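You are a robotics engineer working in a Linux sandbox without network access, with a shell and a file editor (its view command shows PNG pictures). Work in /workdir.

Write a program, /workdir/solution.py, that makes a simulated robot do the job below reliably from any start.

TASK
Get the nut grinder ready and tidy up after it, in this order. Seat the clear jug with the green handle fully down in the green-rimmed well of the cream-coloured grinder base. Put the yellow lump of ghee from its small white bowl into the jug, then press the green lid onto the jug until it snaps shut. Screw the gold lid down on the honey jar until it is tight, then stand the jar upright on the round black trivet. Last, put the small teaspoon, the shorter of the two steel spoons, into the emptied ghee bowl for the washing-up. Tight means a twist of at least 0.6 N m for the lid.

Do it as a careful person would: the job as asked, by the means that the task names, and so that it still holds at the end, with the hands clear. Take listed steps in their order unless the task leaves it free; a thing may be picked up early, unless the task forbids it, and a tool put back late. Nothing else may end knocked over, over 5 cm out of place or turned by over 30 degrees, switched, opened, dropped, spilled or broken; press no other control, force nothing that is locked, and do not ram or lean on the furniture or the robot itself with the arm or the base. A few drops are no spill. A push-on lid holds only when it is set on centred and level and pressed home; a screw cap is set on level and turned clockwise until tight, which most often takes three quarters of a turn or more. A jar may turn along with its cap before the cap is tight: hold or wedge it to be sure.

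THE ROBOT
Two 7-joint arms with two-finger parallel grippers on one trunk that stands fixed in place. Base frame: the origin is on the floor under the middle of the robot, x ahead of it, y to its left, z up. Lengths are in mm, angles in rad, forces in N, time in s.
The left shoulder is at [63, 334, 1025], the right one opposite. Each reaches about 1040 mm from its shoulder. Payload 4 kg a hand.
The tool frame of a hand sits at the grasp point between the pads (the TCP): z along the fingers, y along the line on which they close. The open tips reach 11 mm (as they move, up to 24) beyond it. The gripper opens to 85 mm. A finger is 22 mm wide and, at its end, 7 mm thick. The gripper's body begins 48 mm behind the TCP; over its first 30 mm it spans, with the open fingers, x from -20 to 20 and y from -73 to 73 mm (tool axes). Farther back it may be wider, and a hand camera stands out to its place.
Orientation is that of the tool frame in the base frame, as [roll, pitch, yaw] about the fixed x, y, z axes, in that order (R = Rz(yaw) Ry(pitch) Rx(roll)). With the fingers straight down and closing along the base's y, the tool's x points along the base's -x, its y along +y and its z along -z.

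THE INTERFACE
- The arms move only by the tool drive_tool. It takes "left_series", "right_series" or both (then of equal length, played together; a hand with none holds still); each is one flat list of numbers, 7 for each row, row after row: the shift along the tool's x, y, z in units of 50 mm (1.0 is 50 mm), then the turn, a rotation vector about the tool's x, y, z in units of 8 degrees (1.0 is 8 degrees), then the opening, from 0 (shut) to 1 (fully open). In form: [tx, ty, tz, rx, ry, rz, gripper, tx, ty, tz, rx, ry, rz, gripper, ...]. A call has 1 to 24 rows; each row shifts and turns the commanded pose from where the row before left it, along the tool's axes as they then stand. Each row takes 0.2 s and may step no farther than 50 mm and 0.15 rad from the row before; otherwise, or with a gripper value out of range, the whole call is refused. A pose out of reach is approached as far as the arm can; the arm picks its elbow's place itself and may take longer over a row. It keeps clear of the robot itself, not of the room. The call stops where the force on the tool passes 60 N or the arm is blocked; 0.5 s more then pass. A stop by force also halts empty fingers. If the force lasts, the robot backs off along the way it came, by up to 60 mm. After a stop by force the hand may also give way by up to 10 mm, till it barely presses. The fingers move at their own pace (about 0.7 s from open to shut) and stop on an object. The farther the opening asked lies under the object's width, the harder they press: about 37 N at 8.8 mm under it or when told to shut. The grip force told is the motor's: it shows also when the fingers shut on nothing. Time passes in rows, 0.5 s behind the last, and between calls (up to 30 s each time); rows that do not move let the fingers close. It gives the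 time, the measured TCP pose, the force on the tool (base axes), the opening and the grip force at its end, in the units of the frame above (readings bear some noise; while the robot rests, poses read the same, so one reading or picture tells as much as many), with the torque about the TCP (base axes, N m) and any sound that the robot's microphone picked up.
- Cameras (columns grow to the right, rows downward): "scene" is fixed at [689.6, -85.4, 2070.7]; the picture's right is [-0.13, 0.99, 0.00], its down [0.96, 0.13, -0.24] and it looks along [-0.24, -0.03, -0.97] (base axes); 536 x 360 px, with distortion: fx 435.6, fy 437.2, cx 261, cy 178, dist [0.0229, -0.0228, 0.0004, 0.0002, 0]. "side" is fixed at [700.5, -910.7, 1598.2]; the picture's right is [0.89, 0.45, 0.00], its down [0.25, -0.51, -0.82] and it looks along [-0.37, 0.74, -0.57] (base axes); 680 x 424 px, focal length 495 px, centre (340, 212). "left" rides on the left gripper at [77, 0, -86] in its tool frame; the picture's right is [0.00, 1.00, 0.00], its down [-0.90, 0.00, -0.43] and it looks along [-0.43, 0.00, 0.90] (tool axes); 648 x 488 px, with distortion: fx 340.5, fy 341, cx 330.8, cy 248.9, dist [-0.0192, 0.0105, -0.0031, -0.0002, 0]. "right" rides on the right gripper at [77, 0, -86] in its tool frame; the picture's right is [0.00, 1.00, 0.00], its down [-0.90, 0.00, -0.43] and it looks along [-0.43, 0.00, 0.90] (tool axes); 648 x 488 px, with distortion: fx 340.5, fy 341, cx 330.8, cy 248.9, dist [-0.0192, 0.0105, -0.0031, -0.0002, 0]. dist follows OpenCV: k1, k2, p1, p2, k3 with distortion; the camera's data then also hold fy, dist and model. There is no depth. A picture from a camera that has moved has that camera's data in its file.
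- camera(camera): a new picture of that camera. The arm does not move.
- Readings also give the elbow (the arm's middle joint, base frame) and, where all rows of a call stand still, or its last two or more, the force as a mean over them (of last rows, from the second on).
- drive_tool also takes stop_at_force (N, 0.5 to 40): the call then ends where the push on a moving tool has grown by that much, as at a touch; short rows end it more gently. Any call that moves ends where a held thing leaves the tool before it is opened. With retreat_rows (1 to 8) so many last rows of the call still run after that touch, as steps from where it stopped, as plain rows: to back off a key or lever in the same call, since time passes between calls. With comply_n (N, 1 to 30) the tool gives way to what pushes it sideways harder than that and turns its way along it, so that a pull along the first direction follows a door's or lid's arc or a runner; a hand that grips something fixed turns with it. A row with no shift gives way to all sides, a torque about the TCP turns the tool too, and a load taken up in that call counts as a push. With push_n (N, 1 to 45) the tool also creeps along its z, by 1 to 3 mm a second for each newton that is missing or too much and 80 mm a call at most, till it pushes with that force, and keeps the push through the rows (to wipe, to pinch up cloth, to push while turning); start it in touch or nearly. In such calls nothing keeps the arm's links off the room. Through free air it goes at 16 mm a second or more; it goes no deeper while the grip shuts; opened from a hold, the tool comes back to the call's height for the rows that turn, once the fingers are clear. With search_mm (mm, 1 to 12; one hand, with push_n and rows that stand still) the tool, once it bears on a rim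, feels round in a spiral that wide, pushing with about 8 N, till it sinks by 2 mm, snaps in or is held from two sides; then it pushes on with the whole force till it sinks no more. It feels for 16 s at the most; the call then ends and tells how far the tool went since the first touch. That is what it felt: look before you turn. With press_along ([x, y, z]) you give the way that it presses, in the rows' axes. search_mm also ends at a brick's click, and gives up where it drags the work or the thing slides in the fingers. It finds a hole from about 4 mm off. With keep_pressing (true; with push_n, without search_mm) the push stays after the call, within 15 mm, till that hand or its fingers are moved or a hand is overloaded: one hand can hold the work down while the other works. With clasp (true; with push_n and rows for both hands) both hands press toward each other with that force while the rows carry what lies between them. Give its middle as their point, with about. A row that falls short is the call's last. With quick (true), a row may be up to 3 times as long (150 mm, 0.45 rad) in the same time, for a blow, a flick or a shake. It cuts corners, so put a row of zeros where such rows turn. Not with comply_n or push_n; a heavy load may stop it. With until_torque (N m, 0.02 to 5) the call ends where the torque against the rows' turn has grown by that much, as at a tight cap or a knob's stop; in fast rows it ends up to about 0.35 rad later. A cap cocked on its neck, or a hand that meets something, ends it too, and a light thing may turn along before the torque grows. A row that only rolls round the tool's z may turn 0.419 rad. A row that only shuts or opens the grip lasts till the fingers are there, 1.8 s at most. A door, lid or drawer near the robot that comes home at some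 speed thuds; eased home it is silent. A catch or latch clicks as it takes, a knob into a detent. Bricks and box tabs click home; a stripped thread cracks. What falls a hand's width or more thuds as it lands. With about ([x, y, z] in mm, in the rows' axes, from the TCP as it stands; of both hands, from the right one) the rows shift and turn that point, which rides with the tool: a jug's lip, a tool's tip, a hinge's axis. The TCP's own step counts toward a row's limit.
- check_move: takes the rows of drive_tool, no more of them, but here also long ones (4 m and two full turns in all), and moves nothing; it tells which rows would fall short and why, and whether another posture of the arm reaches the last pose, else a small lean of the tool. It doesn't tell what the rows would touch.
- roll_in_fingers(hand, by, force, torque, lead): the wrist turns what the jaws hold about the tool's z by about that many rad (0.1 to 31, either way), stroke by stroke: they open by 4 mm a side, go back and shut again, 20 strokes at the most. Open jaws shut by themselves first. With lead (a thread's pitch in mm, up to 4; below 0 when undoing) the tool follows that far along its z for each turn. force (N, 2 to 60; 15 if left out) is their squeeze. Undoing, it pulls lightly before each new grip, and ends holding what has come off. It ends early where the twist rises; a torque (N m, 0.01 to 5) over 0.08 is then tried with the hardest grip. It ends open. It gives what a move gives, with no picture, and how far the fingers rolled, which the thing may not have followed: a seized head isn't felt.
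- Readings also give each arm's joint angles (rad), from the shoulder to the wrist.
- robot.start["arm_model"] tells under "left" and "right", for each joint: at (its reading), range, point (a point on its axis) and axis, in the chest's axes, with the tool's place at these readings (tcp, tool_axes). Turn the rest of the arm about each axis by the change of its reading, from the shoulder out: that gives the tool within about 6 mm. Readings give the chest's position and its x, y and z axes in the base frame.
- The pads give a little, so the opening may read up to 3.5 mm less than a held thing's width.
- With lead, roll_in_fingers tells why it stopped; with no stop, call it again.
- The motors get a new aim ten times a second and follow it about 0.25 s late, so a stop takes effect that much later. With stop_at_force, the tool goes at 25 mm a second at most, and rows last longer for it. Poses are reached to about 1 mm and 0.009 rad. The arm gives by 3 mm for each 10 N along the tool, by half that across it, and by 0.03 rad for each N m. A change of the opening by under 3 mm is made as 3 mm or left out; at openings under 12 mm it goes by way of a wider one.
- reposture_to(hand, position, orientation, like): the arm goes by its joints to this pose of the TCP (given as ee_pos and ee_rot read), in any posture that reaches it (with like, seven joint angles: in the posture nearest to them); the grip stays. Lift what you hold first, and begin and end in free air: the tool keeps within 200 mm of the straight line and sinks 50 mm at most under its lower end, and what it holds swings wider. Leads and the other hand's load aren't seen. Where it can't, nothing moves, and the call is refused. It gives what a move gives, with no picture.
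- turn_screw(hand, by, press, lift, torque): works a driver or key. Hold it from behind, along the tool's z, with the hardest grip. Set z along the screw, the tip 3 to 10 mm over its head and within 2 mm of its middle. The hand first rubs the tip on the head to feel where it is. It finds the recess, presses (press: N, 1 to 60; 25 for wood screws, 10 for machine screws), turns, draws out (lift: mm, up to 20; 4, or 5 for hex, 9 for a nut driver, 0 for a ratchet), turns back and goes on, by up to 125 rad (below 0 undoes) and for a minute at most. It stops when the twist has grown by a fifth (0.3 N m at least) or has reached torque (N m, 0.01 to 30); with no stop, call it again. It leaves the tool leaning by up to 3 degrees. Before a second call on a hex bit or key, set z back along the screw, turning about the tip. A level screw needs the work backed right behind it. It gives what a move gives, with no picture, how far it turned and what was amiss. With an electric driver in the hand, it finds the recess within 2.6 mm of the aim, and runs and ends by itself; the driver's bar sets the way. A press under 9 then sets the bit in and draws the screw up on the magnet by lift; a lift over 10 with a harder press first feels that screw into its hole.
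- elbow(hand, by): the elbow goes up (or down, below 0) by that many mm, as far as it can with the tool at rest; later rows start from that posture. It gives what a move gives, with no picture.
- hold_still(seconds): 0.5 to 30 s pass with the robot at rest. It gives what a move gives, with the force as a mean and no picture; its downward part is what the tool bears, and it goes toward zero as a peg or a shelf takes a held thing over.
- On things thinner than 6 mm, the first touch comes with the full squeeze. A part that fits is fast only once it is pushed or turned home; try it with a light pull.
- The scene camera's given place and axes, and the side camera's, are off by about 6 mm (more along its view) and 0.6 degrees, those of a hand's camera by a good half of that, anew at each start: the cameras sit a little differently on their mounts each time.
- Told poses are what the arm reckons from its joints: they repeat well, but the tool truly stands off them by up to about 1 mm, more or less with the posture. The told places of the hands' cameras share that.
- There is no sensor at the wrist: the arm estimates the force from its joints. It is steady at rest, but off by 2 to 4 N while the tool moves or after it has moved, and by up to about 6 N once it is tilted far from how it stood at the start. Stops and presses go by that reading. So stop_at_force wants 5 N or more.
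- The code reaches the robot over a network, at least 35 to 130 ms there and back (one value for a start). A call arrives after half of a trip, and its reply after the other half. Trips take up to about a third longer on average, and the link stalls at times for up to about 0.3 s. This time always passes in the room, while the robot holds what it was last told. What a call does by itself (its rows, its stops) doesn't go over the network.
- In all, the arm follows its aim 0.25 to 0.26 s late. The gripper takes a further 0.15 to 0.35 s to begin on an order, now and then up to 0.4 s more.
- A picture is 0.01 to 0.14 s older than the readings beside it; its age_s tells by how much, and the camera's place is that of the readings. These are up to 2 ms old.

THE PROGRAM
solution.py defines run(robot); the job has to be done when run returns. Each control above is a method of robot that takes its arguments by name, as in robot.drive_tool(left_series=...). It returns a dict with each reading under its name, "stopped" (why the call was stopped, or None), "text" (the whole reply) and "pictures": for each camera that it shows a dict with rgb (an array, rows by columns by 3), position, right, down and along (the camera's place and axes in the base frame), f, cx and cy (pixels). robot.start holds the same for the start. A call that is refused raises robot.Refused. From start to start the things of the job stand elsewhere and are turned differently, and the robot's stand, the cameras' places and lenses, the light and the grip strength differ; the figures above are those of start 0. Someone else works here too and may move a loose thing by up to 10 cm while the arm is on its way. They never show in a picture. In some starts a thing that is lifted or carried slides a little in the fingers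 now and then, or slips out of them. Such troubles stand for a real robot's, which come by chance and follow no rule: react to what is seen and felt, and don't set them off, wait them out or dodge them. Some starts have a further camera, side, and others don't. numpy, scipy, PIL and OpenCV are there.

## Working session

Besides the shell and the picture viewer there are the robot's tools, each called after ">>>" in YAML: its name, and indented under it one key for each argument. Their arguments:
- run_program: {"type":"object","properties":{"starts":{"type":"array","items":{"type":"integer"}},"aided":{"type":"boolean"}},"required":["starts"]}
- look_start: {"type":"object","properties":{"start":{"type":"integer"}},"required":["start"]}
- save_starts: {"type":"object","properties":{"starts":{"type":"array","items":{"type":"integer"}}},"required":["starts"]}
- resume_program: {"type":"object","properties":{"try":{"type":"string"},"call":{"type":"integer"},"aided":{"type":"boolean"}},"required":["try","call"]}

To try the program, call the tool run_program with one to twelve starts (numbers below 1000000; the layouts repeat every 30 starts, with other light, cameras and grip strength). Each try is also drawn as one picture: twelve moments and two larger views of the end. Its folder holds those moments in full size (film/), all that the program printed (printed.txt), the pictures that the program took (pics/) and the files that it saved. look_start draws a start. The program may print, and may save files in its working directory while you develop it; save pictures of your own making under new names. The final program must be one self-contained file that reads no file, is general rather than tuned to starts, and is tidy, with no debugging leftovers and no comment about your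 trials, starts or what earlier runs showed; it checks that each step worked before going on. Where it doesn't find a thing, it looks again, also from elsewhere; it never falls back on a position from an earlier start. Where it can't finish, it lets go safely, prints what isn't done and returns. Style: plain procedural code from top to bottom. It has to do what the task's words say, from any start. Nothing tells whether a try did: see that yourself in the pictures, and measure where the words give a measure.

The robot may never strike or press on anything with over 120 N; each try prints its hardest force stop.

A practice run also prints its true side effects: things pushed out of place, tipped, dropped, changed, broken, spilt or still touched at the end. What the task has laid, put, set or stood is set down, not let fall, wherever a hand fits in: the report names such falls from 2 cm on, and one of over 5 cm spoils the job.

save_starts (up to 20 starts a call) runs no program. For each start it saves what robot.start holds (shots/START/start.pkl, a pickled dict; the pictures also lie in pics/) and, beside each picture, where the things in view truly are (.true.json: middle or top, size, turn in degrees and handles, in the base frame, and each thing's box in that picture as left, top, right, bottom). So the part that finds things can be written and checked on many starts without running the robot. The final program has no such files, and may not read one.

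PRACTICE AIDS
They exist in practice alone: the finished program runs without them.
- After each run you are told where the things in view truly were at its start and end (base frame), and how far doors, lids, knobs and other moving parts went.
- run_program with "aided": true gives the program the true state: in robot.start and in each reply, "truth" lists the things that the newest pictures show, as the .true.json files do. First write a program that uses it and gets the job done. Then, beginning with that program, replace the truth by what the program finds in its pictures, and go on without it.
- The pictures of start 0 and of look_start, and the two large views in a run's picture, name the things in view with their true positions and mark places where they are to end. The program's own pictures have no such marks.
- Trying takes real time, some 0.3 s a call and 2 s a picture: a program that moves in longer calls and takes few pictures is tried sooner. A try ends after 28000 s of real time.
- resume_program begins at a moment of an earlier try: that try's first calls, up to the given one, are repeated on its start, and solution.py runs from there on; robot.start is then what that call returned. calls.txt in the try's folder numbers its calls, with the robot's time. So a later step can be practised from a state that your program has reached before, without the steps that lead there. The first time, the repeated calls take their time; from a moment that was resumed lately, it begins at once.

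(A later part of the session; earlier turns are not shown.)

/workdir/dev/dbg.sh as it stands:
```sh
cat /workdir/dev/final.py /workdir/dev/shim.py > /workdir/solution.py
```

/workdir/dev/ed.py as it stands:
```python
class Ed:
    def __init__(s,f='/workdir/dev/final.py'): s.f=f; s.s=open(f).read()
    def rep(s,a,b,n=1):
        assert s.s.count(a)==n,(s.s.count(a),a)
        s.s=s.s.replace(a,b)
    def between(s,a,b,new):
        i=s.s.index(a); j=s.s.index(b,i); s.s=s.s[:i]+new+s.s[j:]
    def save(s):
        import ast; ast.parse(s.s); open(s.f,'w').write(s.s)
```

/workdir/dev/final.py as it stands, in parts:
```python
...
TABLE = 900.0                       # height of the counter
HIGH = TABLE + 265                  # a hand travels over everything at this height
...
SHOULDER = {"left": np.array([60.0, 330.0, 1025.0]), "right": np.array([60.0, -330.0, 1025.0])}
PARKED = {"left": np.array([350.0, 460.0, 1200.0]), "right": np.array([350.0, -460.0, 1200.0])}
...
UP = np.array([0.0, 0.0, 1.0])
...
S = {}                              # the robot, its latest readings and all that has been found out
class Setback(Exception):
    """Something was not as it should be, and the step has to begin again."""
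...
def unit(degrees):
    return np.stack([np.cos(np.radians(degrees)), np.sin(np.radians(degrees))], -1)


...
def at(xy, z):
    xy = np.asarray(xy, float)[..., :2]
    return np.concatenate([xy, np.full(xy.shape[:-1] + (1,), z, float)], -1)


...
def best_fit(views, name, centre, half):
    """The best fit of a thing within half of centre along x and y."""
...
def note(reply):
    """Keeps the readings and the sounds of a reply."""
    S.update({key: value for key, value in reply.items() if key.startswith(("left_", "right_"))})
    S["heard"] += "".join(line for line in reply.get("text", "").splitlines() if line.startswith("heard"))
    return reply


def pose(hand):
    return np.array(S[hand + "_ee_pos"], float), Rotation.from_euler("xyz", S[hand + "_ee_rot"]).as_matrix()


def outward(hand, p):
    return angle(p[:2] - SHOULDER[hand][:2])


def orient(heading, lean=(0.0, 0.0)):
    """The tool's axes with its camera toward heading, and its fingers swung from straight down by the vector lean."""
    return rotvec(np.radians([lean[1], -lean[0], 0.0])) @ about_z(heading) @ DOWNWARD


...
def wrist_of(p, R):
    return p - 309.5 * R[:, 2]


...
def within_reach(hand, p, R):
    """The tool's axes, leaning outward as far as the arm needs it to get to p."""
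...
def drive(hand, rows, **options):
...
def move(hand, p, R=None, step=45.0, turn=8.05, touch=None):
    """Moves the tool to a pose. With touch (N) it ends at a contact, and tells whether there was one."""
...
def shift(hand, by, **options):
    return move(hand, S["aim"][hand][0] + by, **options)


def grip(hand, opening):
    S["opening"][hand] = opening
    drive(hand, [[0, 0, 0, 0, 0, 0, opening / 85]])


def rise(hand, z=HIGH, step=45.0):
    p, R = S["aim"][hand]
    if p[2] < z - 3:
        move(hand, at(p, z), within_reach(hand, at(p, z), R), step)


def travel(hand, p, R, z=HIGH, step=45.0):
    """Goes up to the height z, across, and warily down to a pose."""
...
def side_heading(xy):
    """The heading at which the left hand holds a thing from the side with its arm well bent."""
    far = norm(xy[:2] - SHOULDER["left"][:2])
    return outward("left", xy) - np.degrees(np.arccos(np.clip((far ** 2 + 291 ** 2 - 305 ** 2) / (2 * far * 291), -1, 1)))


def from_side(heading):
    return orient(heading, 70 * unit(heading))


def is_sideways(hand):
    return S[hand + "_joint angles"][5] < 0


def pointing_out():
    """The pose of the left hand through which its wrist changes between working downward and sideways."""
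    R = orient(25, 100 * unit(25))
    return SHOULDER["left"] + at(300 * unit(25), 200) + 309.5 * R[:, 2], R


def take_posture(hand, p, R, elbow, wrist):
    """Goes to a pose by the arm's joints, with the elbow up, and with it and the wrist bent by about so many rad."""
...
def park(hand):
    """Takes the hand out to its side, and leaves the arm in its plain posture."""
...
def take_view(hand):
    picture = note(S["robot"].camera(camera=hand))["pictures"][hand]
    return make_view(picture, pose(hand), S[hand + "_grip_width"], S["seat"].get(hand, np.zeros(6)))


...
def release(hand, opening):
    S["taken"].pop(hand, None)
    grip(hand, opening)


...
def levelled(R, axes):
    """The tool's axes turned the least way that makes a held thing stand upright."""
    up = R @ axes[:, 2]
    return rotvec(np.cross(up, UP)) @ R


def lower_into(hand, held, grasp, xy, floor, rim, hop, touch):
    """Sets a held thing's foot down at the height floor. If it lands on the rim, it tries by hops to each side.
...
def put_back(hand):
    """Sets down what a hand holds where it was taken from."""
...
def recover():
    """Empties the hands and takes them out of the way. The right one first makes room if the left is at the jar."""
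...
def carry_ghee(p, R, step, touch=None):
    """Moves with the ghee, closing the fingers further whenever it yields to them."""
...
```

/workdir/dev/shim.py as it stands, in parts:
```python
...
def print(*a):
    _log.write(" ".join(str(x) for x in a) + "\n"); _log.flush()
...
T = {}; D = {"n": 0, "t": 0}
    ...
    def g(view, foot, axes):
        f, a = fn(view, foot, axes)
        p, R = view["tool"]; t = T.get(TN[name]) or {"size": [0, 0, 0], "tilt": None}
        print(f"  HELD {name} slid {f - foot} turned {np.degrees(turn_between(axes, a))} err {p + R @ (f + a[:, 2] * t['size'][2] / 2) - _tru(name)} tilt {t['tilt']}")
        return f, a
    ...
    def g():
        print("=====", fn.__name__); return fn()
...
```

>>> run_program:
  starts: [0]
  aided: true

```text
start 0: the program ran to its end; ended at 71 s after 26 calls; force stops 0; side effects: none; picture: runs/027_start0/film.png
truly, at the start (base frame, mm): grinder jug middle [570.0, -378.0, 955.0], turned 90.0 degrees; grinder well top [480.0, -190.0, 973.0], turned 90.0 degrees; ghee lump middle [584.0, 285.0, 919.0]; honey jar middle [486.0, -28.0, 948.0], turned 128.0 degrees; trivet middle [400.0, 341.0, 909.0], turned -114.0 degrees; teaspoon middle [630.0, -230.0, 907.0], turned 90.0 degrees; ghee bowl middle [585.0, 285.0, 925.0], turned 90.0 degrees; lid middle [460.0, 110.0, 907.0], turned 90.0 degrees; nut grinder plug middle [387.0, -380.0, 978.0], turned 90.0 degrees; side plate middle [480.0, -600.0, 910.0], turned 90.0 degrees; pumpkin seed bowl middle [590.0, 169.0, 925.0], turned 90.0 degrees; nut grinder middle [493.0, -190.0, 944.0], turned 90.0 degrees; cashew bowl middle [646.0, 68.0, 925.0], turned 90.0 degrees; grinder lid middle [620.0, -70.0, 918.0], turned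 90.0 degrees; date middle [674.0, 179.0, 947.0], turned 87.0 degrees; date middle [674.0, 157.0, 936.0], turned 113.0 degrees
truly, at the end (base frame, mm): grinder jug middle [570.0, -378.0, 955.0], turned 90.0 degrees; grinder well top [480.0, -190.0, 973.0], turned 90.0 degrees; ghee lump middle [584.0, 285.0, 919.0]; honey jar middle [486.0, -28.0, 948.0], turned 128.0 degrees; trivet middle [400.0, 341.0, 909.0], turned -114.0 degrees; teaspoon middle [630.0, -230.0, 907.0], turned 90.0 degrees; ghee bowl middle [585.0, 285.0, 925.0], turned 90.0 degrees; nut grinder plug middle [387.0, -380.0, 978.0], turned 90.0 degrees; nut grinder cord middle [422.0, -328.0, 910.0]; side plate middle [480.0, -600.0, 910.0], turned 90.0 degrees; grinder beater middle [570.0, -398.0, 916.0], turned to 0.0 degrees (shut 0.0, open 360.0); nut grinder middle [493.0, -190.0, 944.0], turned 90.0 degrees; wooden spatula middle [640.0, 495.0, 906.0], turned 178.0 degrees; pulse key middle [569.0, -190.0, 931.0], slid to -0.0 (shut 0.0, open 2.0)
truly, parts that move: grinder beater turns from 0 (shut) to 360 (open) degrees: 0 at the start, 0 to 0 on the way, 0 at the end; pulse key slides from 0 (shut) to 2 (open) mm: -0 at the start, -0 to -0 on the way, -0 at the end
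solution.py:1279: UserWarning: Gimbal lock detected. Setting third angle to zero since it is not possible to uniquely determine all angles.
  take_posture("left", p, R, e, w)
```

```bash
cd /workdir && grep RES runs/027_start0/log.txt | cut -c1-200
```

```text
RES refused ('in', 0, 300, 200, 100, array([ 664.8,  330. , 1278.7]))
RES refused ('in', -20, 300, 200, 100, array([ 628.3,  123.1, 1278.7]))
RES ok ('in', 25, 300, 200, 90, array([ 612.4,  587.6, 1225. ])) 0 [-0.248, 0.162, 0.218, 2.159, 0.038, -0.744, -0.063] 19.8
RES ok back 0 [-0.363, 0.023, 0.061, 1.344, 0.002, 1.777, 0.002] 27.8
RES ok ('in', 25, 250, 300, 90, array([ 567.1,  566.5, 1325. ])) 0 [-0.443, -0.098, -0.003, 2.054, 0.002, -0.384, -0.007] 34.8
RES ok back 0 [-0.384, 0.021, 0.042, 1.344, 0.0, 1.775, 0.002] 41.9
RES ok ('in', 0, 250, 300, 90, array([ 619.5,  330. , 1325. ])) 0 [-0.017, -0.098, -0.012, 2.053, 0.014, -0.379, -0.012] 48.8
RES ok back 0 [-0.271, 0.017, 0.157, 1.349, 0.0, 1.772, 0.007] 55.8
RES ok ('in', 25, 250, 250, 80, array([ 562.8,  564.5, 1221.3])) 0 [-0.297, -0.037, 0.14, 2.182, -0.002, -0.401, 0.005] 62.9
RES ok back 0 [-0.346, 0.019, 0.077, 1.347, 0.003, 1.773, 0.005] 69.9
RES refused ('in', 10, 260, 280, 100, array([ 616.2,  428.1, 1358.7]))
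RES refused ('in', 25, 300, 200, 100, array([ 608.1,  585.6, 1278.7]))
RES refused ('in', 45, 300, 200, 100, array([ 487.7,  757.7, 1278.7]))
```

```bash
cd /workdir/dev && python3 - <<'E'
from ed import Ed
e=Ed()
e.rep('R = orient(25, 100 * unit(25))','R = orient(25, 85 * unit(25))')
e.save()
E
cat > x2.py <<'E'

def run(robot):
    S.clear()
    S.update(robot=robot, heard="", seat={}, place={}, tall={}, taken={}, barred=[], screwed=0)
    note(robot.start)
    S["aim"] = {hand: pose(hand) for hand in SHOULDER}
    S["opening"] = {hand: 85 for hand in SHOULDER}
    park("right"); park("left")
    for xy in [(486,-28),(295,128),(434,63),(305,-7),(315,265),(400,341),(330,432),(381,515),(446,-53),(354,247),(560,60),(240,100)]:
        xy=np.array(xy,float)
        print("RES ---", xy)
        try:
            take_posture("left", *pointing_out(), 2.1, -0.75)
            R = from_side(side_heading(xy))
            move("left", at(xy, HIGH - 25) - 80 * R[:, 2], R, step=25)
            print("RES stage", S["left_joint angles"], S["left_elbow"], D["t"])
            move("left", at(xy, HIGH - 25) , R, step=25)
            print("RES over", S["left_joint angles"], S["left_elbow"], D["t"])
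            park("left")
            print("RES parked", S["left_joint angles"], D["t"])
        except (Setback, robot.Refused) as t:
            print("RES trouble", t, S["left_joint angles"])
            recover()
E
cat final.py shim.py x2.py > ../solution.py
```

```text
(no output)
```

>>> run_program:
  starts: [0]
  aided: true

```text
start 0: the program ran to its end; ended at 391 s after 92 calls; force stops 0; side effects: none; picture: runs/028_start0/film.png
truly, at the start (base frame, mm): grinder jug middle [570.0, -378.0, 955.0], turned 90.0 degrees; grinder well top [480.0, -190.0, 973.0], turned 90.0 degrees; ghee lump middle [584.0, 285.0, 919.0]; honey jar middle [486.0, -28.0, 948.0], turned 128.0 degrees; trivet middle [400.0, 341.0, 909.0], turned -114.0 degrees; teaspoon middle [630.0, -230.0, 907.0], turned 90.0 degrees; ghee bowl middle [585.0, 285.0, 925.0], turned 90.0 degrees; lid middle [460.0, 110.0, 907.0], turned 90.0 degrees; nut grinder plug middle [387.0, -380.0, 978.0], turned 90.0 degrees; side plate middle [480.0, -600.0, 910.0], turned 90.0 degrees; pumpkin seed bowl middle [590.0, 169.0, 925.0], turned 90.0 degrees; nut grinder middle [493.0, -190.0, 944.0], turned 90.0 degrees; cashew bowl middle [646.0, 68.0, 925.0], turned 90.0 degrees; grinder lid middle [620.0, -70.0, 918.0], turned 90.0 degrees; date middle [674.0, 179.0, 947.0], turned 87.0 degrees; date middle [674.0, 157.0, 936.0], turned 113.0 degrees
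truly, at the end (base frame, mm): grinder jug middle [570.0, -378.0, 955.0], turned 90.0 degrees; grinder well top [480.0, -190.0, 973.0], turned 90.0 degrees; ghee lump middle [584.0, 285.0, 919.0]; honey jar middle [486.0, -28.0, 948.0], turned 128.0 degrees; trivet middle [400.0, 341.0, 909.0], turned -114.0 degrees; teaspoon middle [630.0, -230.0, 907.0], turned 90.0 degrees; ghee bowl middle [585.0, 285.0, 925.0], turned 90.0 degrees; nut grinder plug middle [387.0, -380.0, 978.0], turned 90.0 degrees; nut grinder cord middle [422.0, -328.0, 910.0]; side plate middle [480.0, -600.0, 910.0], turned 90.0 degrees; grinder beater middle [570.0, -398.0, 916.0], turned to 0.0 degrees (shut 0.0, open 360.0); nut grinder middle [493.0, -190.0, 944.0], turned 90.0 degrees; wooden spatula middle [640.0, 495.0, 906.0], turned 178.0 degrees; pulse key middle [569.0, -190.0, 931.0], slid to -0.0 (shut 0.0, open 2.0)
truly, parts that move: grinder beater turns from 0 (shut) to 360 (open) degrees: 0 at the start, 0 to 0 on the way, 0 at the end; pulse key slides from 0 (shut) to 2 (open) mm: -0 at the start, -0 to -0 on the way, -0 at the end
```

```bash
cd /workdir && grep -E "RES|While" runs/028_start0/log.txt | cut -c1-200
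```

```text
RES --- [486. -28.]
RES stage [1.983, -0.677, 1.204, 2.199, 0.724, 0.072, -0.07] [172.0, 562.9, 1357.0] 25.7
RES over [2.332, -0.548, 1.587, 2.129, 0.7, -0.127, -0.068] [215.9, 477.2, 1386.8] 27.2
RES parked [-0.571, 0.028, -0.155, 1.337, 0.009, 1.775, -0.003] 43.7
RES --- [295. 128.]
RES stage [-0.452, 0.185, 0.021, 1.936, 2.253, -1.901, -0.777] [127.1, 369.0, 1438.1] 61.2
RES over [-0.33, 0.141, -0.061, 2.098, 2.147, -1.689, -0.785] [113.9, 354.1, 1441.0] 62.7
RES parked [-0.654, 0.03, -0.236, 1.337, 0.005, 1.773, -0.005] 82.7
RES --- [434.  63.]
RES stage [-0.244, 0.08, 0.061, 2.061, 1.897, -1.435, -1.018] [92.0, 342.9, 1443.9] 98.5
RES over [-0.099, 0.143, -0.052, 2.098, 1.747, -1.204, -0.967] [119.0, 341.1, 1441.0] 99.9
RES parked [-0.447, 0.021, -0.021, 1.346, 0.0, 1.772, 0.002] 117.1
RES --- [305.  -7.]
RES stage [2.122, -1.091, 1.117, 2.04, 0.075, 0.756, 0.925] [262.0, 641.2, 1224.1] 134.1
RES over [2.306, -1.023, 1.223, 2.126, 0.094, 0.496, 0.909] [306.1, 587.8, 1248.9] 135.7
RES parked [0.019, 0.012, 0.45, 1.356, 0.0, 1.775, 0.014] 148.5
RES --- [315. 265.]
RES stage [-0.901, 0.206, 0.108, 1.915, 2.363, -2.014, -0.668] [109.1, 400.9, 1437.0] 164.3
RES over [-0.784, 0.143, 0.038, 2.101, 2.272, -1.817, -0.684] [98.8, 376.0, 1441.1] 165.9
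RES parked [-0.428, 0.019, -0.005, 1.349, 0.003, 1.768, 0.002] 182.6
RES --- [400. 341.]
RES stage [-0.956, 0.168, 0.253, 1.965, 2.173, -1.862, -0.799] [97.1, 392.2, 1438.9] 196.1
RES over [-0.819, 0.138, 0.166, 2.105, 2.059, -1.641, -0.81] [96.1, 377.1, 1440.9] 197.7
RES parked [-0.37, 0.024, 0.058, 1.342, -0.003, 1.777, 0.002] 212.0
RES --- [330. 432.]
RES stage [-1.196, 0.199, 0.454, 1.939, 2.295, -2.019, -0.668] [86.1, 412.0, 1436.9] 224.8
RES over [-1.056, 0.138, 0.375, 2.114, 2.192, -1.803, -0.702] [84.9, 385.0, 1441.1] 226.2
RES trouble it found no way there; nothing moved [-0.518, 0.169, -0.082, 2.15, 0.003, -0.658, 0.009]
RES --- [381. 515.]
RES stage [-1.257, 0.15, 0.414, 1.995, 2.093, -1.798, -0.841] [75.0, 394.0, 1439.9] 253.2
RES over [-1.112, 0.136, 0.323, 2.112, 1.97, -1.578, -0.846] [81.0, 385.9, 1441.1] 255.3
RES parked [-0.342, 0.019, 0.089, 1.346, -0.002, 1.775, 0.009] 267.9
RES --- [446. -53.]
RES stage [2.068, -0.766, 1.187, 2.183, 0.522, 0.147, 0.202] [205.0, 577.8, 1332.1] 282.6
RES over [2.375, -0.656, 1.496, 2.131, 0.52, -0.044, 0.195] [248.9, 497.0, 1361.9] 284.1
RES parked [-0.159, 0.017, 0.271, 1.351, -0.002, 1.773, 0.009] 295.8
RES --- [354. 247.]
RES stage [-0.838, 0.187, 0.087, 1.939, 2.258, -1.918, -0.759] [109.1, 392.2, 1437.9] 311.6
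RES over [-0.712, 0.14, 0.009, 2.103, 2.154, -1.709, -0.77] [100.9, 373.0, 1441.1] 313.7
RES parked [-0.445, 0.024, -0.021, 1.34, 0.002, 1.777, 0.005] 330.3
RES --- [560.  60.]
RES stage [0.11, -0.04, 0.091, 2.19, 1.459, -0.735, -1.084] [44.0, 336.8, 1445.0] 343.5
RES over [0.204, 0.143, 0.014, 2.1, 1.206, -0.627, -0.894] [120.0, 323.1, 1440.9] 344.9
RES parked [-0.482, 0.024, -0.056, 1.34, 0.0, 1.775, 0.003] 360.0
RES --- [240. 100.]
RES stage [2.009, -1.225, 1.056, 1.95, 0.005, 1.192, 1.054] [235.0, 683.1, 1173.0] 377.3
RES over [2.107, -1.178, 1.094, 2.128, 0.01, 0.911, 1.049] [264.9, 657.9, 1191.0] 378.9
RES parked [0.141, 0.007, 0.576, 1.361, -0.003, 1.772, 0.014] 391.1
```

```bash
cd /workdir && for r in 022_start1 022_start105 022_start10 022_start117; do echo "## $r"; sed -n '/===== add_ghee/,/===== close_jug/p' runs/$r/log.txt | grep -vE "FIT (look|survey)" | sed 's/ J\[[^]]*\]//' | cut -c1-170 | awk '/FIT close.*ghee/{c++} c>=2' | head -42; done; sed -n 60,80p runs/022_start1/calls.txt
```

```text
## 022_start1
  FIT close #23 ghee [590.  285.5] foot 0 turn 0 score 1.12 err [5.  0.5]
124.5 l n1 [586.2, 283.2, 937.2] F[0.5, 0.2, 0.5] w54.4 f0.5 tw0.03 
125.3 l n1 [586.3, 283.5, 935.7] F[0.6, 0.9, 1.7] w54.4 f0.6 tw0.08 
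126.5 l n1 [586.3, 283.6, 935.2] F[0.4, 1.2, 2.2] w51.1 f2.7 tw0.08 
127.3 l n1 [586.2, 283.3, 934.2] F[0.5, 1.1, 2.5] w51.1 f2.2 tw0.05 
128.5 l n1 [586.2, 283.3, 933.9] F[0.4, 1.1, 2.3] w48.8 f3.2 tw0.03 
129.7 l n1 [586.3, 283.4, 933.6] F[0.4, 1.1, 2.5] w45.5 f5.3 tw0.04 
131.6 l n5 [586.1, 283.7, 977.6] F[1.0, 0.4, -0.3] w44.4 f0.1 tw0.07 ['stopped in row 5 (left hand): the held thing left the tool; the commanded pose is now the measured 
132.4 l n1 [586.1, 283.7, 977.5] F[1.0, 0.2, -0.2] w40.3 f0.1 tw0.07 
Setback while trying to put the ghee into the jug: stopped in row 5 (left hand): the held thing left the tool; the commanded pose is now the measured one
133.8 l n4 [585.9, 283.8, 1038.1] F[0.1, 0.0, -1.3] w40.3 f0.0 tw0.06 
135.0 l n3 [585.5, 283.6, 1164.7] F[0.2, -0.1, -1.4] w40.3 f0.1 tw0.03 
137.0 l n7 [348.7, 460.1, 1200.0] F[0.5, 1.2, -0.3] w40.3 f0.0 tw0.03 
===== add_ghee
140.8 l n14 [453.5, -157.4, 1172.3] F[1.2, 0.5, -0.8] w85.1 f0.1 tw0.17 
  AREA yellow 0
144.7 l n11 [543.7, 287.1, 1173.4] F[-0.7, 0.3, -0.3] w85.1 f0.1 tw0.01 
147.7 l n3 [585.3, 296.4, 1164.7] F[0.1, -0.4, 0.0] w58.5 f0.1 tw0.07 
155.5 l n9 [584.7, 297.1, 984.4] F[0.6, 0.4, -0.4] w58.5 f0.2 tw-0.01 
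  FIT close #26 ghee [585.4 296.1] foot 0 turn 0 score 1.11 err [1.4 0.1]
158.6 l n11 [584.5, 296.5, 940.1] F[-0.4, -1.0, -0.8] w58.1 f0.0 tw-0.04 ['stopped in row 11 (left hand): the force on the tool changed by as much as was asked; the comma
159.4 l n1 [584.7, 296.5, 941.4] F[0.2, -0.5, -1.1] w58.1 f0.0 tw0.02 
  FIT close #27 ghee [583.  303.6] foot 0 turn 0 score 1.13 err [0.  1.6]
160.9 l n1 [584.6, 297.3, 941.6] F[0.5, -0.3, 0.1] w54.0 f0.1 tw0.03 
161.7 l n1 [584.3, 297.1, 939.8] F[0.2, -0.4, 0.8] w54.4 f0.1 tw0.01 
163.1 l n1 [584.3, 297.0, 939.5] F[-0.7, 0.1, 0.0] w51.1 f0.0 tw0.02 
163.9 l n1 [584.7, 297.1, 938.1] F[0.5, 0.5, 1.6] w51.1 f0.2 tw0.05 
165.6 l n1 [584.9, 296.4, 936.7] F[1.2, 0.0, 0.8] w48.5 f0.2 tw0.02 
166.9 l n1 [584.8, 297.5, 937.5] F[1.2, 0.1, 1.1] w45.1 f0.1 tw0.03 
168.2 l n1 [584.8, 296.5, 937.2] F[0.7, 0.3, 1.1] w41.4 f0.9 tw0.03 
170.1 l n1 [584.6, 297.2, 937.2] F[1.4, -0.3, 1.6] w38.5 f1.8 tw0.01 
171.3 l n1 [584.8, 297.3, 937.7] F[1.4, -0.1, 1.5] w35.9 f7.0 tw0.01 
173.0 l n5 [584.8, 297.7, 982.7] F[0.2, 1.4, -1.3] w35.5 f5.6 tw0.08 
175.0 l n7 [584.4, 296.8, 1139.3] F[1.2, 0.2, -1.9] w35.5 f6.1 tw0.01 
179.6 l n20 [478.7, -190.4, 1140.0] F[-0.7, 0.6, -0.4] w35.9 f2.7 tw-0.01 
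  FIT close #28 jug [ 480.8 -190.9] foot 74 turn 137 score 0.62 err [-1.1 -0.3]
181.2 l n4 [479.0, -190.4, 1088.6] F[0.8, 0.6, -0.8] w35.9 f3.5 tw0.09 
182.8 l n5 [478.4, -190.7, 1062.8] F[0.5, 0.4, -0.7] w35.9 f2.7 tw0.09 
184.2 l n1 [478.6, -190.3, 1063.1] F[0.8, 0.5, -0.8] w54.8 f0.0 tw0.07 
185.4 l n1 [478.6, -190.3, 1063.1] F[0.8, 0.3, -0.8] w34.8 f0.0 tw0.06 
187.3 l n6 [478.7, -190.6, 1165.3] F[1.1, 0.5, 0.9] w34.8 f0.0 tw0.05 
===== add_ghee
## 022_start105
  FIT close #23 ghee [543.2 339.8] foot 0 turn 0 score 0.85 err [8.2 3.8]
127.7 l n1 [537.9, 336.0, 937.7] F[-1.0, 0.1, 1.3] w54.5 f0.1 tw-0.03 
128.5 l n1 [537.9, 336.2, 935.7] F[-0.3, 0.7, 2.8] w54.5 f0.1 tw-0.03 
129.8 l n1 [537.9, 336.2, 936.1] F[-0.5, 0.9, 3.0] w51.2 f1.9 tw-0.04 
130.7 l n1 [538.1, 336.0, 935.0] F[-0.4, 0.6, 4.8] w51.2 f2.2 tw-0.01 
131.9 l n1 [538.0, 336.0, 934.6] F[-0.2, 0.8, 4.8] w48.8 f4.6 tw-0.01 
134.1 l n1 [537.9, 336.1, 934.2] F[-0.4, 0.4, 4.6] w45.2 f2.5 tw-0.01 
135.1 l n1 [538.0, 336.1, 934.3] F[-0.7, 0.1, 4.8] w42.5 f6.5 tw-0.02 
137.8 l n5 [537.4, 336.0, 979.2] F[-0.9, 0.6, 1.1] w42.0 f0.0 tw-0.02 ['stopped in row 5 (left hand): the held thing left the tool; the commanded pose is now the measured
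139.2 l n1 [537.4, 335.9, 979.2] F[-0.9, 0.4, 0.9] w38.0 f0.0 tw-0.02 
Setback while trying to put the ghee into the jug: stopped in row 5 (left hand): the held thing left the tool; the commanded pose is now the measured one
140.7 l n4 [536.9, 336.2, 1039.3] F[-0.8, -0.4, 0.2] w38.0 f0.0 tw-0.02 
142.2 l n3 [537.3, 336.5, 1165.5] F[-1.0, -0.4, 1.5] w38.0 f0.1 tw-0.02 
144.1 l n6 [349.7, 460.6, 1199.5] F[0.4, -1.2, 0.4] w38.0 f0.0 tw-0.12 
===== add_ghee
148.2 l n13 [404.5, -103.8, 1172.8] F[-1.9, 0.2, 0.6] w84.8 f0.0 tw-0.06 
  AREA yellow 0
151.2 l n10 [495.3, 337.5, 1173.5] F[-0.7, -0.1, -0.1] w84.8 f0.0 tw-0.01 
152.8 l n1 [494.3, 332.9, 1171.3] F[-0.3, 2.4, 0.0] w84.8 f0.0 tw0.00 
154.7 l n3 [542.0, 342.4, 1164.0] F[-1.1, -0.4, 1.1] w58.0 f0.1 tw-0.06 
162.6 l n9 [541.2, 343.2, 983.7] F[-0.8, 0.8, 2.0] w58.0 f0.0 tw-0.06 
  FIT close #26 ghee [536.6 341.7] foot 0 turn 0 score 1.07 err [2.6 0.7]
165.8 l n11 [541.8, 342.8, 938.4] F[-2.2, -1.7, 1.8] w58.0 f0.1 tw-0.12 ['stopped in row 11 (left hand): the force on the tool changed by as much as was asked; the comman
166.7 l n1 [541.3, 342.9, 939.7] F[-1.6, -1.4, 1.2] w58.0 f0.1 tw-0.18 
  FIT close #27 ghee [536.6 349.7] foot 0 turn 0 score 1.02 err [2.6 3.7]
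168.2 l n1 [541.4, 342.8, 939.7] F[-1.3, -1.2, 0.5] w54.8 f0.2 tw-0.18 
169.2 l n1 [541.3, 343.0, 937.7] F[-0.6, -1.2, 4.0] w54.8 f1.0 tw-0.10 
171.0 l n1 [540.8, 342.7, 937.3] F[-0.3, -0.9, 1.0] w50.8 f0.1 tw-0.11 
171.9 l n1 [540.9, 342.6, 936.5] F[-0.8, -0.7, 3.7] w50.8 f0.2 tw-0.08 
173.4 l n1 [541.9, 342.8, 935.5] F[0.0, -0.4, 0.7] w48.0 f0.0 tw-0.05 
174.8 l n1 [541.7, 343.5, 934.9] F[-0.4, 0.1, 2.2] w44.8 f0.2 tw-0.05 
176.1 l n1 [541.7, 343.5, 934.9] F[-0.5, 0.4, 1.7] w42.0 f0.6 tw-0.04 
177.4 l n1 [541.8, 343.5, 935.1] F[-0.6, 0.2, 2.0] w38.5 f0.8 tw-0.05 
178.5 l n1 [541.9, 343.2, 935.7] F[-0.6, -0.1, 2.4] w34.5 f8.0 tw-0.06 
180.2 l n5 [541.8, 343.3, 979.8] F[-1.3, 0.6, -1.4] w35.2 f2.4 tw-0.04 
182.2 l n7 [541.6, 343.6, 1139.8] F[-0.5, 0.0, -1.1] w35.2 f2.2 tw-0.05 
186.8 l n20 [428.8, -140.3, 1137.6] F[-1.3, 1.9, 0.9] w35.2 f1.8 tw-0.01 
187.7 l n1 [430.0, -139.0, 1141.5] F[-0.9, 0.9, -0.3] w35.2 f1.9 tw-0.00 
  FIT close #28 jug [ 430.7 -139.1] foot 74 turn 118 score 0.78 err [-0.1  1.4]
189.4 l n4 [430.4, -139.2, 1088.6] F[0.2, 1.1, 0.8] w35.2 f2.2 tw-0.04 
191.2 l n6 [429.8, -139.3, 1063.5] F[0.3, 0.2, 1.0] w35.2 f1.5 tw-0.04 
192.5 l n1 [429.8, -139.3, 1063.7] F[0.5, 0.0, 1.2] w55.2 f0.0 tw-0.05 
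## 022_start10
  FIT close #23 ghee [541.4 333.7] foot 0 turn 0 score 1.11 err [ 7.4 -2.3]
126.4 l n1 [535.8, 335.8, 937.3] F[2.0, 1.9, -1.4] w54.2 f0.2 tw0.04 
127.2 l n1 [535.6, 335.8, 935.7] F[2.4, 1.8, -0.2] w54.2 f0.5 tw0.01 
128.7 l n1 [535.6, 335.9, 936.0] F[2.3, 2.0, -0.3] w52.1 f2.1 tw0.01 
129.5 l n1 [536.0, 335.7, 934.5] F[1.3, 2.3, 4.1] w52.1 f2.0 tw0.01 
130.8 l n1 [536.0, 335.7, 934.2] F[1.5, 2.3, 3.0] w49.3 f4.1 tw0.01 
132.1 l n1 [536.0, 335.9, 933.9] F[1.6, 2.3, 2.8] w46.5 f4.5 tw0.01 
133.7 l n5 [535.4, 335.4, 978.6] F[1.1, 1.1, -2.3] w45.8 f3.6 tw0.06 
135.8 l n7 [536.1, 335.8, 1139.5] F[1.2, 2.0, -3.8] w45.8 f3.8 tw0.00 
140.6 l n20 [430.4, -140.2, 1139.6] F[2.4, 0.7, -1.4] w45.8 f3.7 tw0.03 
  FIT close #24 jug [ 431.1 -140.3] foot 74 turn 114 score 0.72 err [ 0.2 -0.1]
142.3 l n4 [430.5, -139.2, 1088.3] F[1.8, 1.8, 0.8] w45.8 f3.3 tw-0.01 
144.1 l n6 [431.1, -139.7, 1063.6] F[0.0, 2.2, -0.6] w45.8 f3.4 tw-0.12 
145.2 l n1 [431.1, -139.6, 1063.7] F[0.1, 2.3, -0.3] w54.9 f0.0 tw-0.14 
146.7 l n1 [431.0, -139.6, 1062.9] F[-1.5, 3.0, -0.4] w34.6 f0.1 tw-0.11 
148.5 l n6 [431.4, -139.6, 1164.7] F[2.2, 1.5, -1.8] w34.6 f0.0 tw-0.02 
===== add_ghee
150.3 l n2 [404.7, -105.7, 1173.2] F[0.7, 2.4, -0.4] w85.0 f0.0 tw0.00 
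  AREA yellow 1738
===== close_jug
## 022_start117
  FIT close #23 ghee [540.4 337.6] foot 0 turn 0 score 1.04 err [6.4 2.6]
123.2 l n1 [535.6, 335.2, 937.4] F[0.9, -1.1, -0.7] w54.3 f0.3 tw-0.01 
124.0 l n1 [535.9, 335.0, 935.6] F[1.1, 0.3, 0.8] w54.3 f0.2 tw-0.01 
125.2 l n1 [535.8, 335.0, 935.5] F[1.0, 0.5, 1.5] w51.3 f2.7 tw-0.01 
126.0 l n1 [536.1, 335.2, 934.4] F[1.3, 0.7, 3.0] w51.3 f2.9 tw-0.00 
127.3 l n1 [536.1, 335.2, 934.1] F[1.1, -0.3, 2.1] w48.6 f3.8 tw-0.02 
128.5 l n1 [536.2, 335.2, 933.9] F[1.1, -0.4, 2.2] w45.2 f5.3 tw-0.02 
130.1 l n5 [535.6, 335.0, 978.4] F[1.2, -0.2, -2.2] w44.8 f3.4 tw-0.01 
132.1 l n7 [535.9, 336.1, 1139.7] F[1.9, -0.6, -1.7] w44.8 f3.4 tw-0.04 
136.7 l n20 [430.2, -139.1, 1140.4] F[0.8, -0.4, -0.9] w44.8 f3.7 tw-0.03 
  FIT close #24 jug [ 430.5 -139. ] foot 74 turn 126 score 0.70 err [0.6 0.6]
138.2 l n4 [430.8, -138.4, 1088.9] F[1.1, -0.4, 0.0] w44.8 f3.6 tw-0.01 
140.0 l n6 [429.8, -139.1, 1064.2] F[1.1, -0.8, 0.1] w44.8 f3.5 tw0.00 
141.2 l n1 [429.8, -139.1, 1064.3] F[1.2, -0.8, 0.5] w54.7 f0.0 tw0.00 
142.4 l n1 [429.8, -139.1, 1064.3] F[1.2, -0.8, 0.6] w35.0 f0.1 tw-0.01 
144.2 l n6 [430.5, -138.3, 1165.6] F[1.1, -0.2, -0.9] w35.0 f0.1 tw0.01 
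===== add_ghee
145.8 l n2 [403.3, -104.7, 1173.3] F[-0.6, 0.1, -0.8] w85.1 f0.1 tw0.04 
  AREA yellow 1421
===== close_jug
60 122.2 s drive_tool
61 123.0 s drive_tool
62 123.1 s camera
63 124.5 s drive_tool
64 125.3 s drive_tool
65 126.5 s drive_tool
66 127.3 s drive_tool
67 128.5 s drive_tool
68 129.7 s drive_tool
69 131.6 s drive_tool
70 132.4 s drive_tool
71 133.8 s drive_tool
72 135.0 s drive_tool
73 137.0 s drive_tool
74 140.8 s drive_tool
75 140.9 s camera
76 144.7 s drive_tool
77 144.8 s camera
78 147.7 s drive_tool
79 155.5 s drive_tool
80 155.6 s camera
```

```bash
cd /workdir/dev && cat > x3.py <<'E'

def run(robot):
    S.clear()
    S.update(robot=robot, heard="", seat={}, place={}, tall={}, taken={}, barred=[], screwed=0)
    note(robot.start)
    S["aim"] = {hand: pose(hand) for hand in SHOULDER}
    S["opening"] = {hand: 85 for hand in SHOULDER}
    for w in WID:
        grip("left", w)
    try:
        shift("left", 45 * UP, step=10)
        shift("left", 100 * UP, step=20)
        take_view("left")
        print(T.get("ghee lump"))
        shift("left", -100 * UP, step=20)
        shift("left", -42 * UP, step=10)
    except Setback as t:
        print(t)
    grip("left", 56)
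    shift("left", 145 * UP, step=20)
    take_view("left")
    print(T.get("ghee lump"))
E
(cat final.py shim.py; echo 'WID=[41.5,38,34.5,31,27.5,24]'; cat x3.py) > ../solution.py
```

```text
(no output)
```

>>> resume_program:
  try: "022_start1"
  call: 68
  aided: true

```text
start 1: the program ran to its end; ended at 150 s after 14 calls; force stops 0; side effects: none; picture: runs/029_start1/film.png
truly, at the start (base frame, mm): grinder jug middle [570.0, -378.0, 955.0], turned 90.0 degrees; grinder well top [480.0, -190.0, 973.0], turned 90.0 degrees; ghee lump middle [584.0, 285.0, 919.0]; honey jar middle [496.0, 27.0, 948.0], turned 170.0 degrees; trivet middle [417.0, 288.0, 909.0], turned -172.0 degrees; teaspoon middle [630.0, -230.0, 907.0], turned 90.0 degrees; ghee bowl middle [585.0, 285.0, 925.0], turned 90.0 degrees; lid middle [460.0, 110.0, 907.0], turned 90.0 degrees; nut grinder plug middle [387.0, -380.0, 978.0], turned 90.0 degrees; side plate middle [480.0, -600.0, 910.0], turned 90.0 degrees; pumpkin seed bowl middle [590.0, 169.0, 925.0], turned 90.0 degrees; nut grinder middle [493.0, -190.0, 944.0], turned 90.0 degrees; cashew bowl middle [646.0, 68.0, 925.0], turned 90.0 degrees; grinder lid middle [620.0, -70.0, 918.0], turned 90.0 degrees; date middle [674.0, 179.0, 947.0], turned 87.0 degrees; date middle [674.0, 157.0, 936.0], turned 113.0 degrees
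truly, at the end (base frame, mm): grinder jug middle [461.0, -185.0, 1029.0], turned 165.0 degrees; grinder well top [480.0, -190.0, 973.0], turned 90.0 degrees; ghee lump middle [584.0, 285.0, 922.0]; honey jar middle [496.0, 27.0, 948.0], turned 170.0 degrees; trivet middle [417.0, 288.0, 909.0], turned -172.0 degrees; teaspoon middle [630.0, -230.0, 907.0], turned 90.0 degrees; ghee bowl middle [585.0, 284.0, 925.0], turned 90.0 degrees; date middle [657.0, 213.0, 941.0], turned 90.0 degrees; date middle [679.0, 247.0, 937.0], turned 35.0 degrees; date middle [693.0, 230.0, 934.0], turned 32.0 degrees; date middle [674.0, 179.0, 947.0], turned 87.0 degrees; cardamom bowl middle [686.0, 342.0, 925.0], turned 90.0 degrees; pumpkin seed bowl middle [590.0, 169.0, 925.0], turned 90.0 degrees; date middle [671.0, 205.0, 923.0], turned 74.0 degrees; date middle [713.0, 252.0, 922.0], turned 11.0 degrees; date middle [704.0, 205.0, 933.0], turned 42.0 degrees
truly, parts that move: grinder beater turns from 0 (shut) to 360 (open) degrees: 0 at the start, 0 to 0 on the way, 0 at the end; pulse key slides from 0 (shut) to 2 (open) mm: -0 at the start, -0 to -0 on the way, -0 at the end
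```

```bash
cd /workdir && sed 's/ J\[[^]]*\]//' runs/029_start1/log.txt | cut -c1-260
```

```text
131.1 l n1 [586.4, 283.3, 933.5] F[0.4, 1.0, 2.6] w42.9 f6.0 tw0.04 
132.4 l n1 [586.5, 283.3, 933.6] F[0.5, 1.0, 3.1] w39.6 f7.1 tw0.06 
133.4 l n1 [586.6, 283.3, 933.9] F[0.6, 0.9, 3.2] w36.3 f8.8 tw0.05 
135.1 l n1 [586.2, 283.5, 934.0] F[0.6, 0.3, 2.4] w33.3 f6.6 tw0.04 
136.9 l n1 [586.2, 283.4, 934.2] F[0.3, 0.7, 3.9] w29.6 f7.3 tw0.07 
139.2 l n1 [586.3, 283.8, 934.5] F[-0.2, 0.9, 4.1] w26.3 f10.0 tw0.07 
140.8 l n5 [586.4, 283.8, 977.7] F[1.1, 0.0, -1.6] w25.9 f8.6 tw0.08 
142.4 l n5 [585.5, 283.8, 1077.7] F[1.3, 0.9, -1.5] w25.9 f8.3 tw0.10 
{'name': 'ghee lump', 'centre': [584.0, 284.0, 1064.0], 'corners': [[556.0, 274.0, 1070.0], [614.0, 266.0, 1062.0], [610.0, 297.0, 1062.0], [555.0, 299.0, 1069.0]], 'top_z': 1086.0}
144.3 l n5 [585.9, 284.0, 978.0] F[0.2, 0.1, -0.1] w25.9 f8.7 tw-0.01 
145.9 l n5 [585.9, 284.1, 935.7] F[0.9, -0.4, -0.5] w25.9 f8.8 tw0.01 
147.3 l n1 [585.9, 284.1, 935.9] F[0.7, -0.4, -0.2] w55.9 f0.0 tw0.02 
149.5 l n8 [585.3, 284.5, 1080.5] F[1.7, 0.1, -0.5] w55.9 f0.0 tw0.10 
{'name': 'ghee lump', 'centre': [584.0, 285.0, 922.0], 'corners': [[557.0, 274.0, 927.0], [615.0, 267.0, 921.0], [610.0, 297.0, 920.0], [555.0, 299.0, 926.0]], 'top_z': 943.0}
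```

```bash
cd /workdir && python3 - <<'E'
import pickle,glob,numpy as np
from PIL import Image
fs=sorted(glob.glob('runs/029_start1/0*.pkl'))
ims=[pickle.load(open(f,'rb'))['rgb'] for f in fs]
Image.fromarray(np.hstack(ims)).save('/tmp/g.png')
E
```

```text
(no output)
```

View /tmp/g.png

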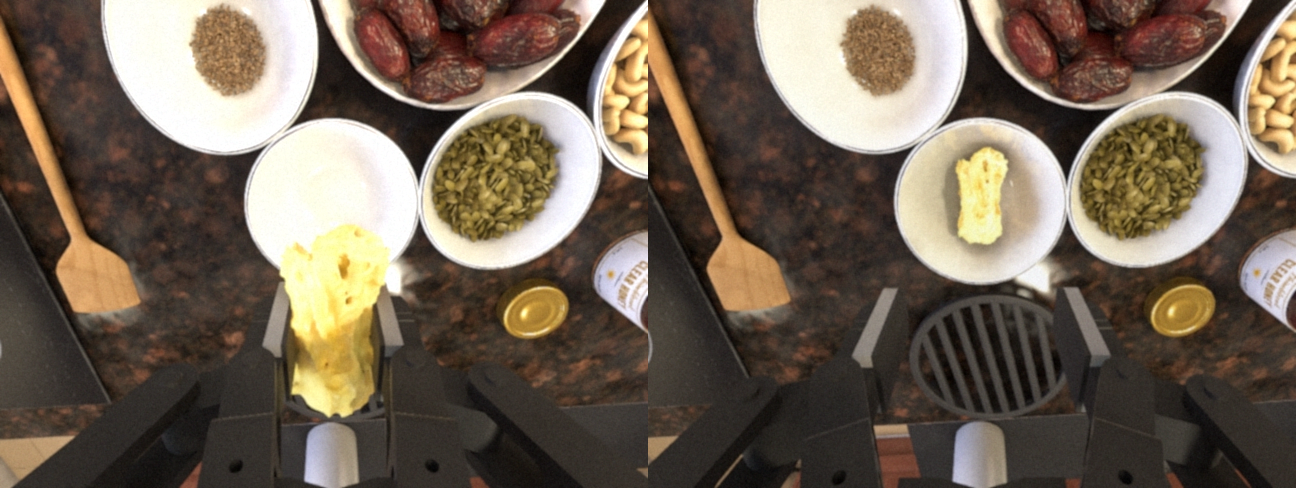

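```bash
cd /workdir/dev && cat > ed3.py <<'E'
from ed import Ed
e=Ed()
# posture
e.between('def pointing_out(', '# -------------------------------------------------------------------------------------------------------- looking', '''def take_posture(hand, p, R, elbow, wrist):
    """Goes to a pose by the arm's joints, with the elbow up, and with it and the wrist bent by about so many rad."""
    out = np.radians(outward(hand, wrist_of(p, R)))
    like = [float(out if hand == "right" else -out), 0, 0, elbow, 0, wrist, 0]
    for _ in range(6):
        try:
            note(S["robot"].reposture_to(hand=hand, position=p.tolist(), like=like,
                                         orientation=Rotation.from_matrix(R).as_euler("xyz").tolist()))
        except S["robot"].Refused:
            continue
        if norm(pose(hand)[0] - p) < 3:
            S["aim"][hand] = (p, R)
            return
        S["aim"][hand] = pose(hand)
    raise Setback(f"the {hand} arm did not get into its posture")


def sideways_poses():
    """Two poses that lead the left hand from working downward to working sideways: pointing out, then turned in."""
    R = orient(25, 85 * unit(25))
    return [(SHOULDER["left"] + at(300 * unit(25), 200) + 309.5 * R[:, 2], R),
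            (PARKED["left"], from_side(side_heading(PARKED["left"])))]


def turn_sideways():
    pointing_out, turned_in = sideways_poses()
    park("left")
    take_posture("left", *pointing_out, 2.1, -0.7)
    move("left", *turned_in)


def park(hand):
    """Takes the hand out to its side, and leaves the arm in its plain posture."""
    p = PARKED[hand]
    R = orient(outward(hand, p))
    rise(hand)
    if is_sideways(hand):
        for waypoint in reversed(sideways_poses()):
            move(hand, *waypoint)
    elif norm(S["aim"][hand][0] - p) > 5:
        move(hand, p, R)
    if is_sideways(hand) or abs(S[hand + "_joint angles"][2]) > 0.6:
        take_posture(hand, p, R, 1.3, 1.7)


''')
e.rep('''    park("left")
    take_posture("left", *pointing_out(), 2.1, -0.75)
''','''    turn_sideways()
''')
e.rep('''    return S[hand + "_joint angles"][5] < 0''','''    return hand == "left" and S["left_joint angles"][5] < 0''')
# travel / put_back
e.between('def travel(', 'def side_heading(', '''def travel(hand, p, R, z=HIGH, step=45.0):
    """Goes up to the height z, across, and warily down to a pose. Tells whether it got there without a touch."""
    if norm((p - S["aim"][hand][0])[:2]) > 12:
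        rise(hand, z, step)
        if p[2] < z - 3:
            move(hand, at(p, z), within_reach(hand, at(p, z), R), step)
    return not move(hand, p, R, 20, touch=12)


''')
e.rep('''    travel(hand, p + 55 * UP, R)
''','''    if not travel(hand, p + 55 * UP, R):
        raise Setback(f"something is in the way of the {hand} hand")
''')
e.rep('''        if norm(pose(hand)[0] - p) > 4:
            travel(hand, p + 20 * UP, R, carry, step=20)
            move(hand, p - 14 * UP, step=2, touch=5)
''','''        if norm(pose(hand)[0] - p) > 4 and travel(hand, p + 20 * UP, R, carry, step=20):
            move(hand, p - 20 * UP, step=2, touch=5)
''')
e.rep('''    travel("right", before, within_reach("right", before, R), step=30)
''','''    rise("right", step=30)
    move("right", before, within_reach("right", before, R), step=30)
''')
# follow
e.rep('''                return None
            S["place"][name] = fit["xy"]
''','''                return None
            if fit["foot"] > 0:
                # A second view, from a little aside, tells for sure how high it stands.
                shift(hand, at(-70 * unit(outward(hand, xy)), 0))
                fit = best_fit([view, take_view(hand)], name, fit["xy"], 15)
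            S["place"][name] = fit["xy"]
''')
# lower_into
e.between('def lower_into(', 'def put_back(', '''def lower_into(hand, held, grasp, xy, floor, rim, hop, touch, feel=False):
    """Sets a held thing's foot down at the height floor. If it lands on the rim, it tries by hops to each side.

    Before each try, held tells from a picture how the thing sits in the fingers. With feel, the hand also feels
    round on the rim for the way in.
    """
    for offset in [(0, 0), *hop * unit(np.arange(0, 360, 60)), *2 * hop * unit(np.arange(15, 360, 45))]:
        foot, axes = held(take_view(hand), *grasp)
        R = levelled(S["aim"][hand][1], axes)
        p = at(xy + offset, TABLE + floor) - R @ foot
        move(hand, p + (rim + 8) * UP, R, step=10)
        if not move(hand, p - 12 * UP, step=2, touch=touch):
            raise Setback("there is nothing underneath to set it on")
        if feel and pose(hand)[0][2] > p[2] + 0.55 * rim:
            drive(hand, [[0] * 7], push_n=5, search_mm=4)
            S["aim"][hand] = (pose(hand)[0], R)
        if pose(hand)[0][2] < p[2] + 0.55 * rim:
            return
        move(hand, p + (rim + 8) * UP, step=10)
    raise Setback("it does not go in")


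''')
e.rep('rim=6.5, hop=1.8, touch=5)','rim=7, hop=1.2, touch=5, feel=True)')
# ghee
e.rep('for width in np.arange(opening - 3.5, 25, -3.3):','for width in np.arange(opening - 3.5, 20, -3.3):')
e.rep('if width < 46 and S["left_finger_force"] > 2.8:','if width < 40 and S["left_finger_force"] > 4.5:')
e.rep('max(S["opening"]["left"] - 4, 20)','max(S["opening"]["left"] - 4, 15)')
e.rep('''    carry_ghee(p - 25 * UP, R, 5, touch=5)
    release("left", 55)
''','''    carry_ghee(p - 33 * UP, R, 5, touch=5)
    release("left", 50)
''')
e.save()
E
python3 ed3.py && sh dbg.sh
```

```text
(no output)
```

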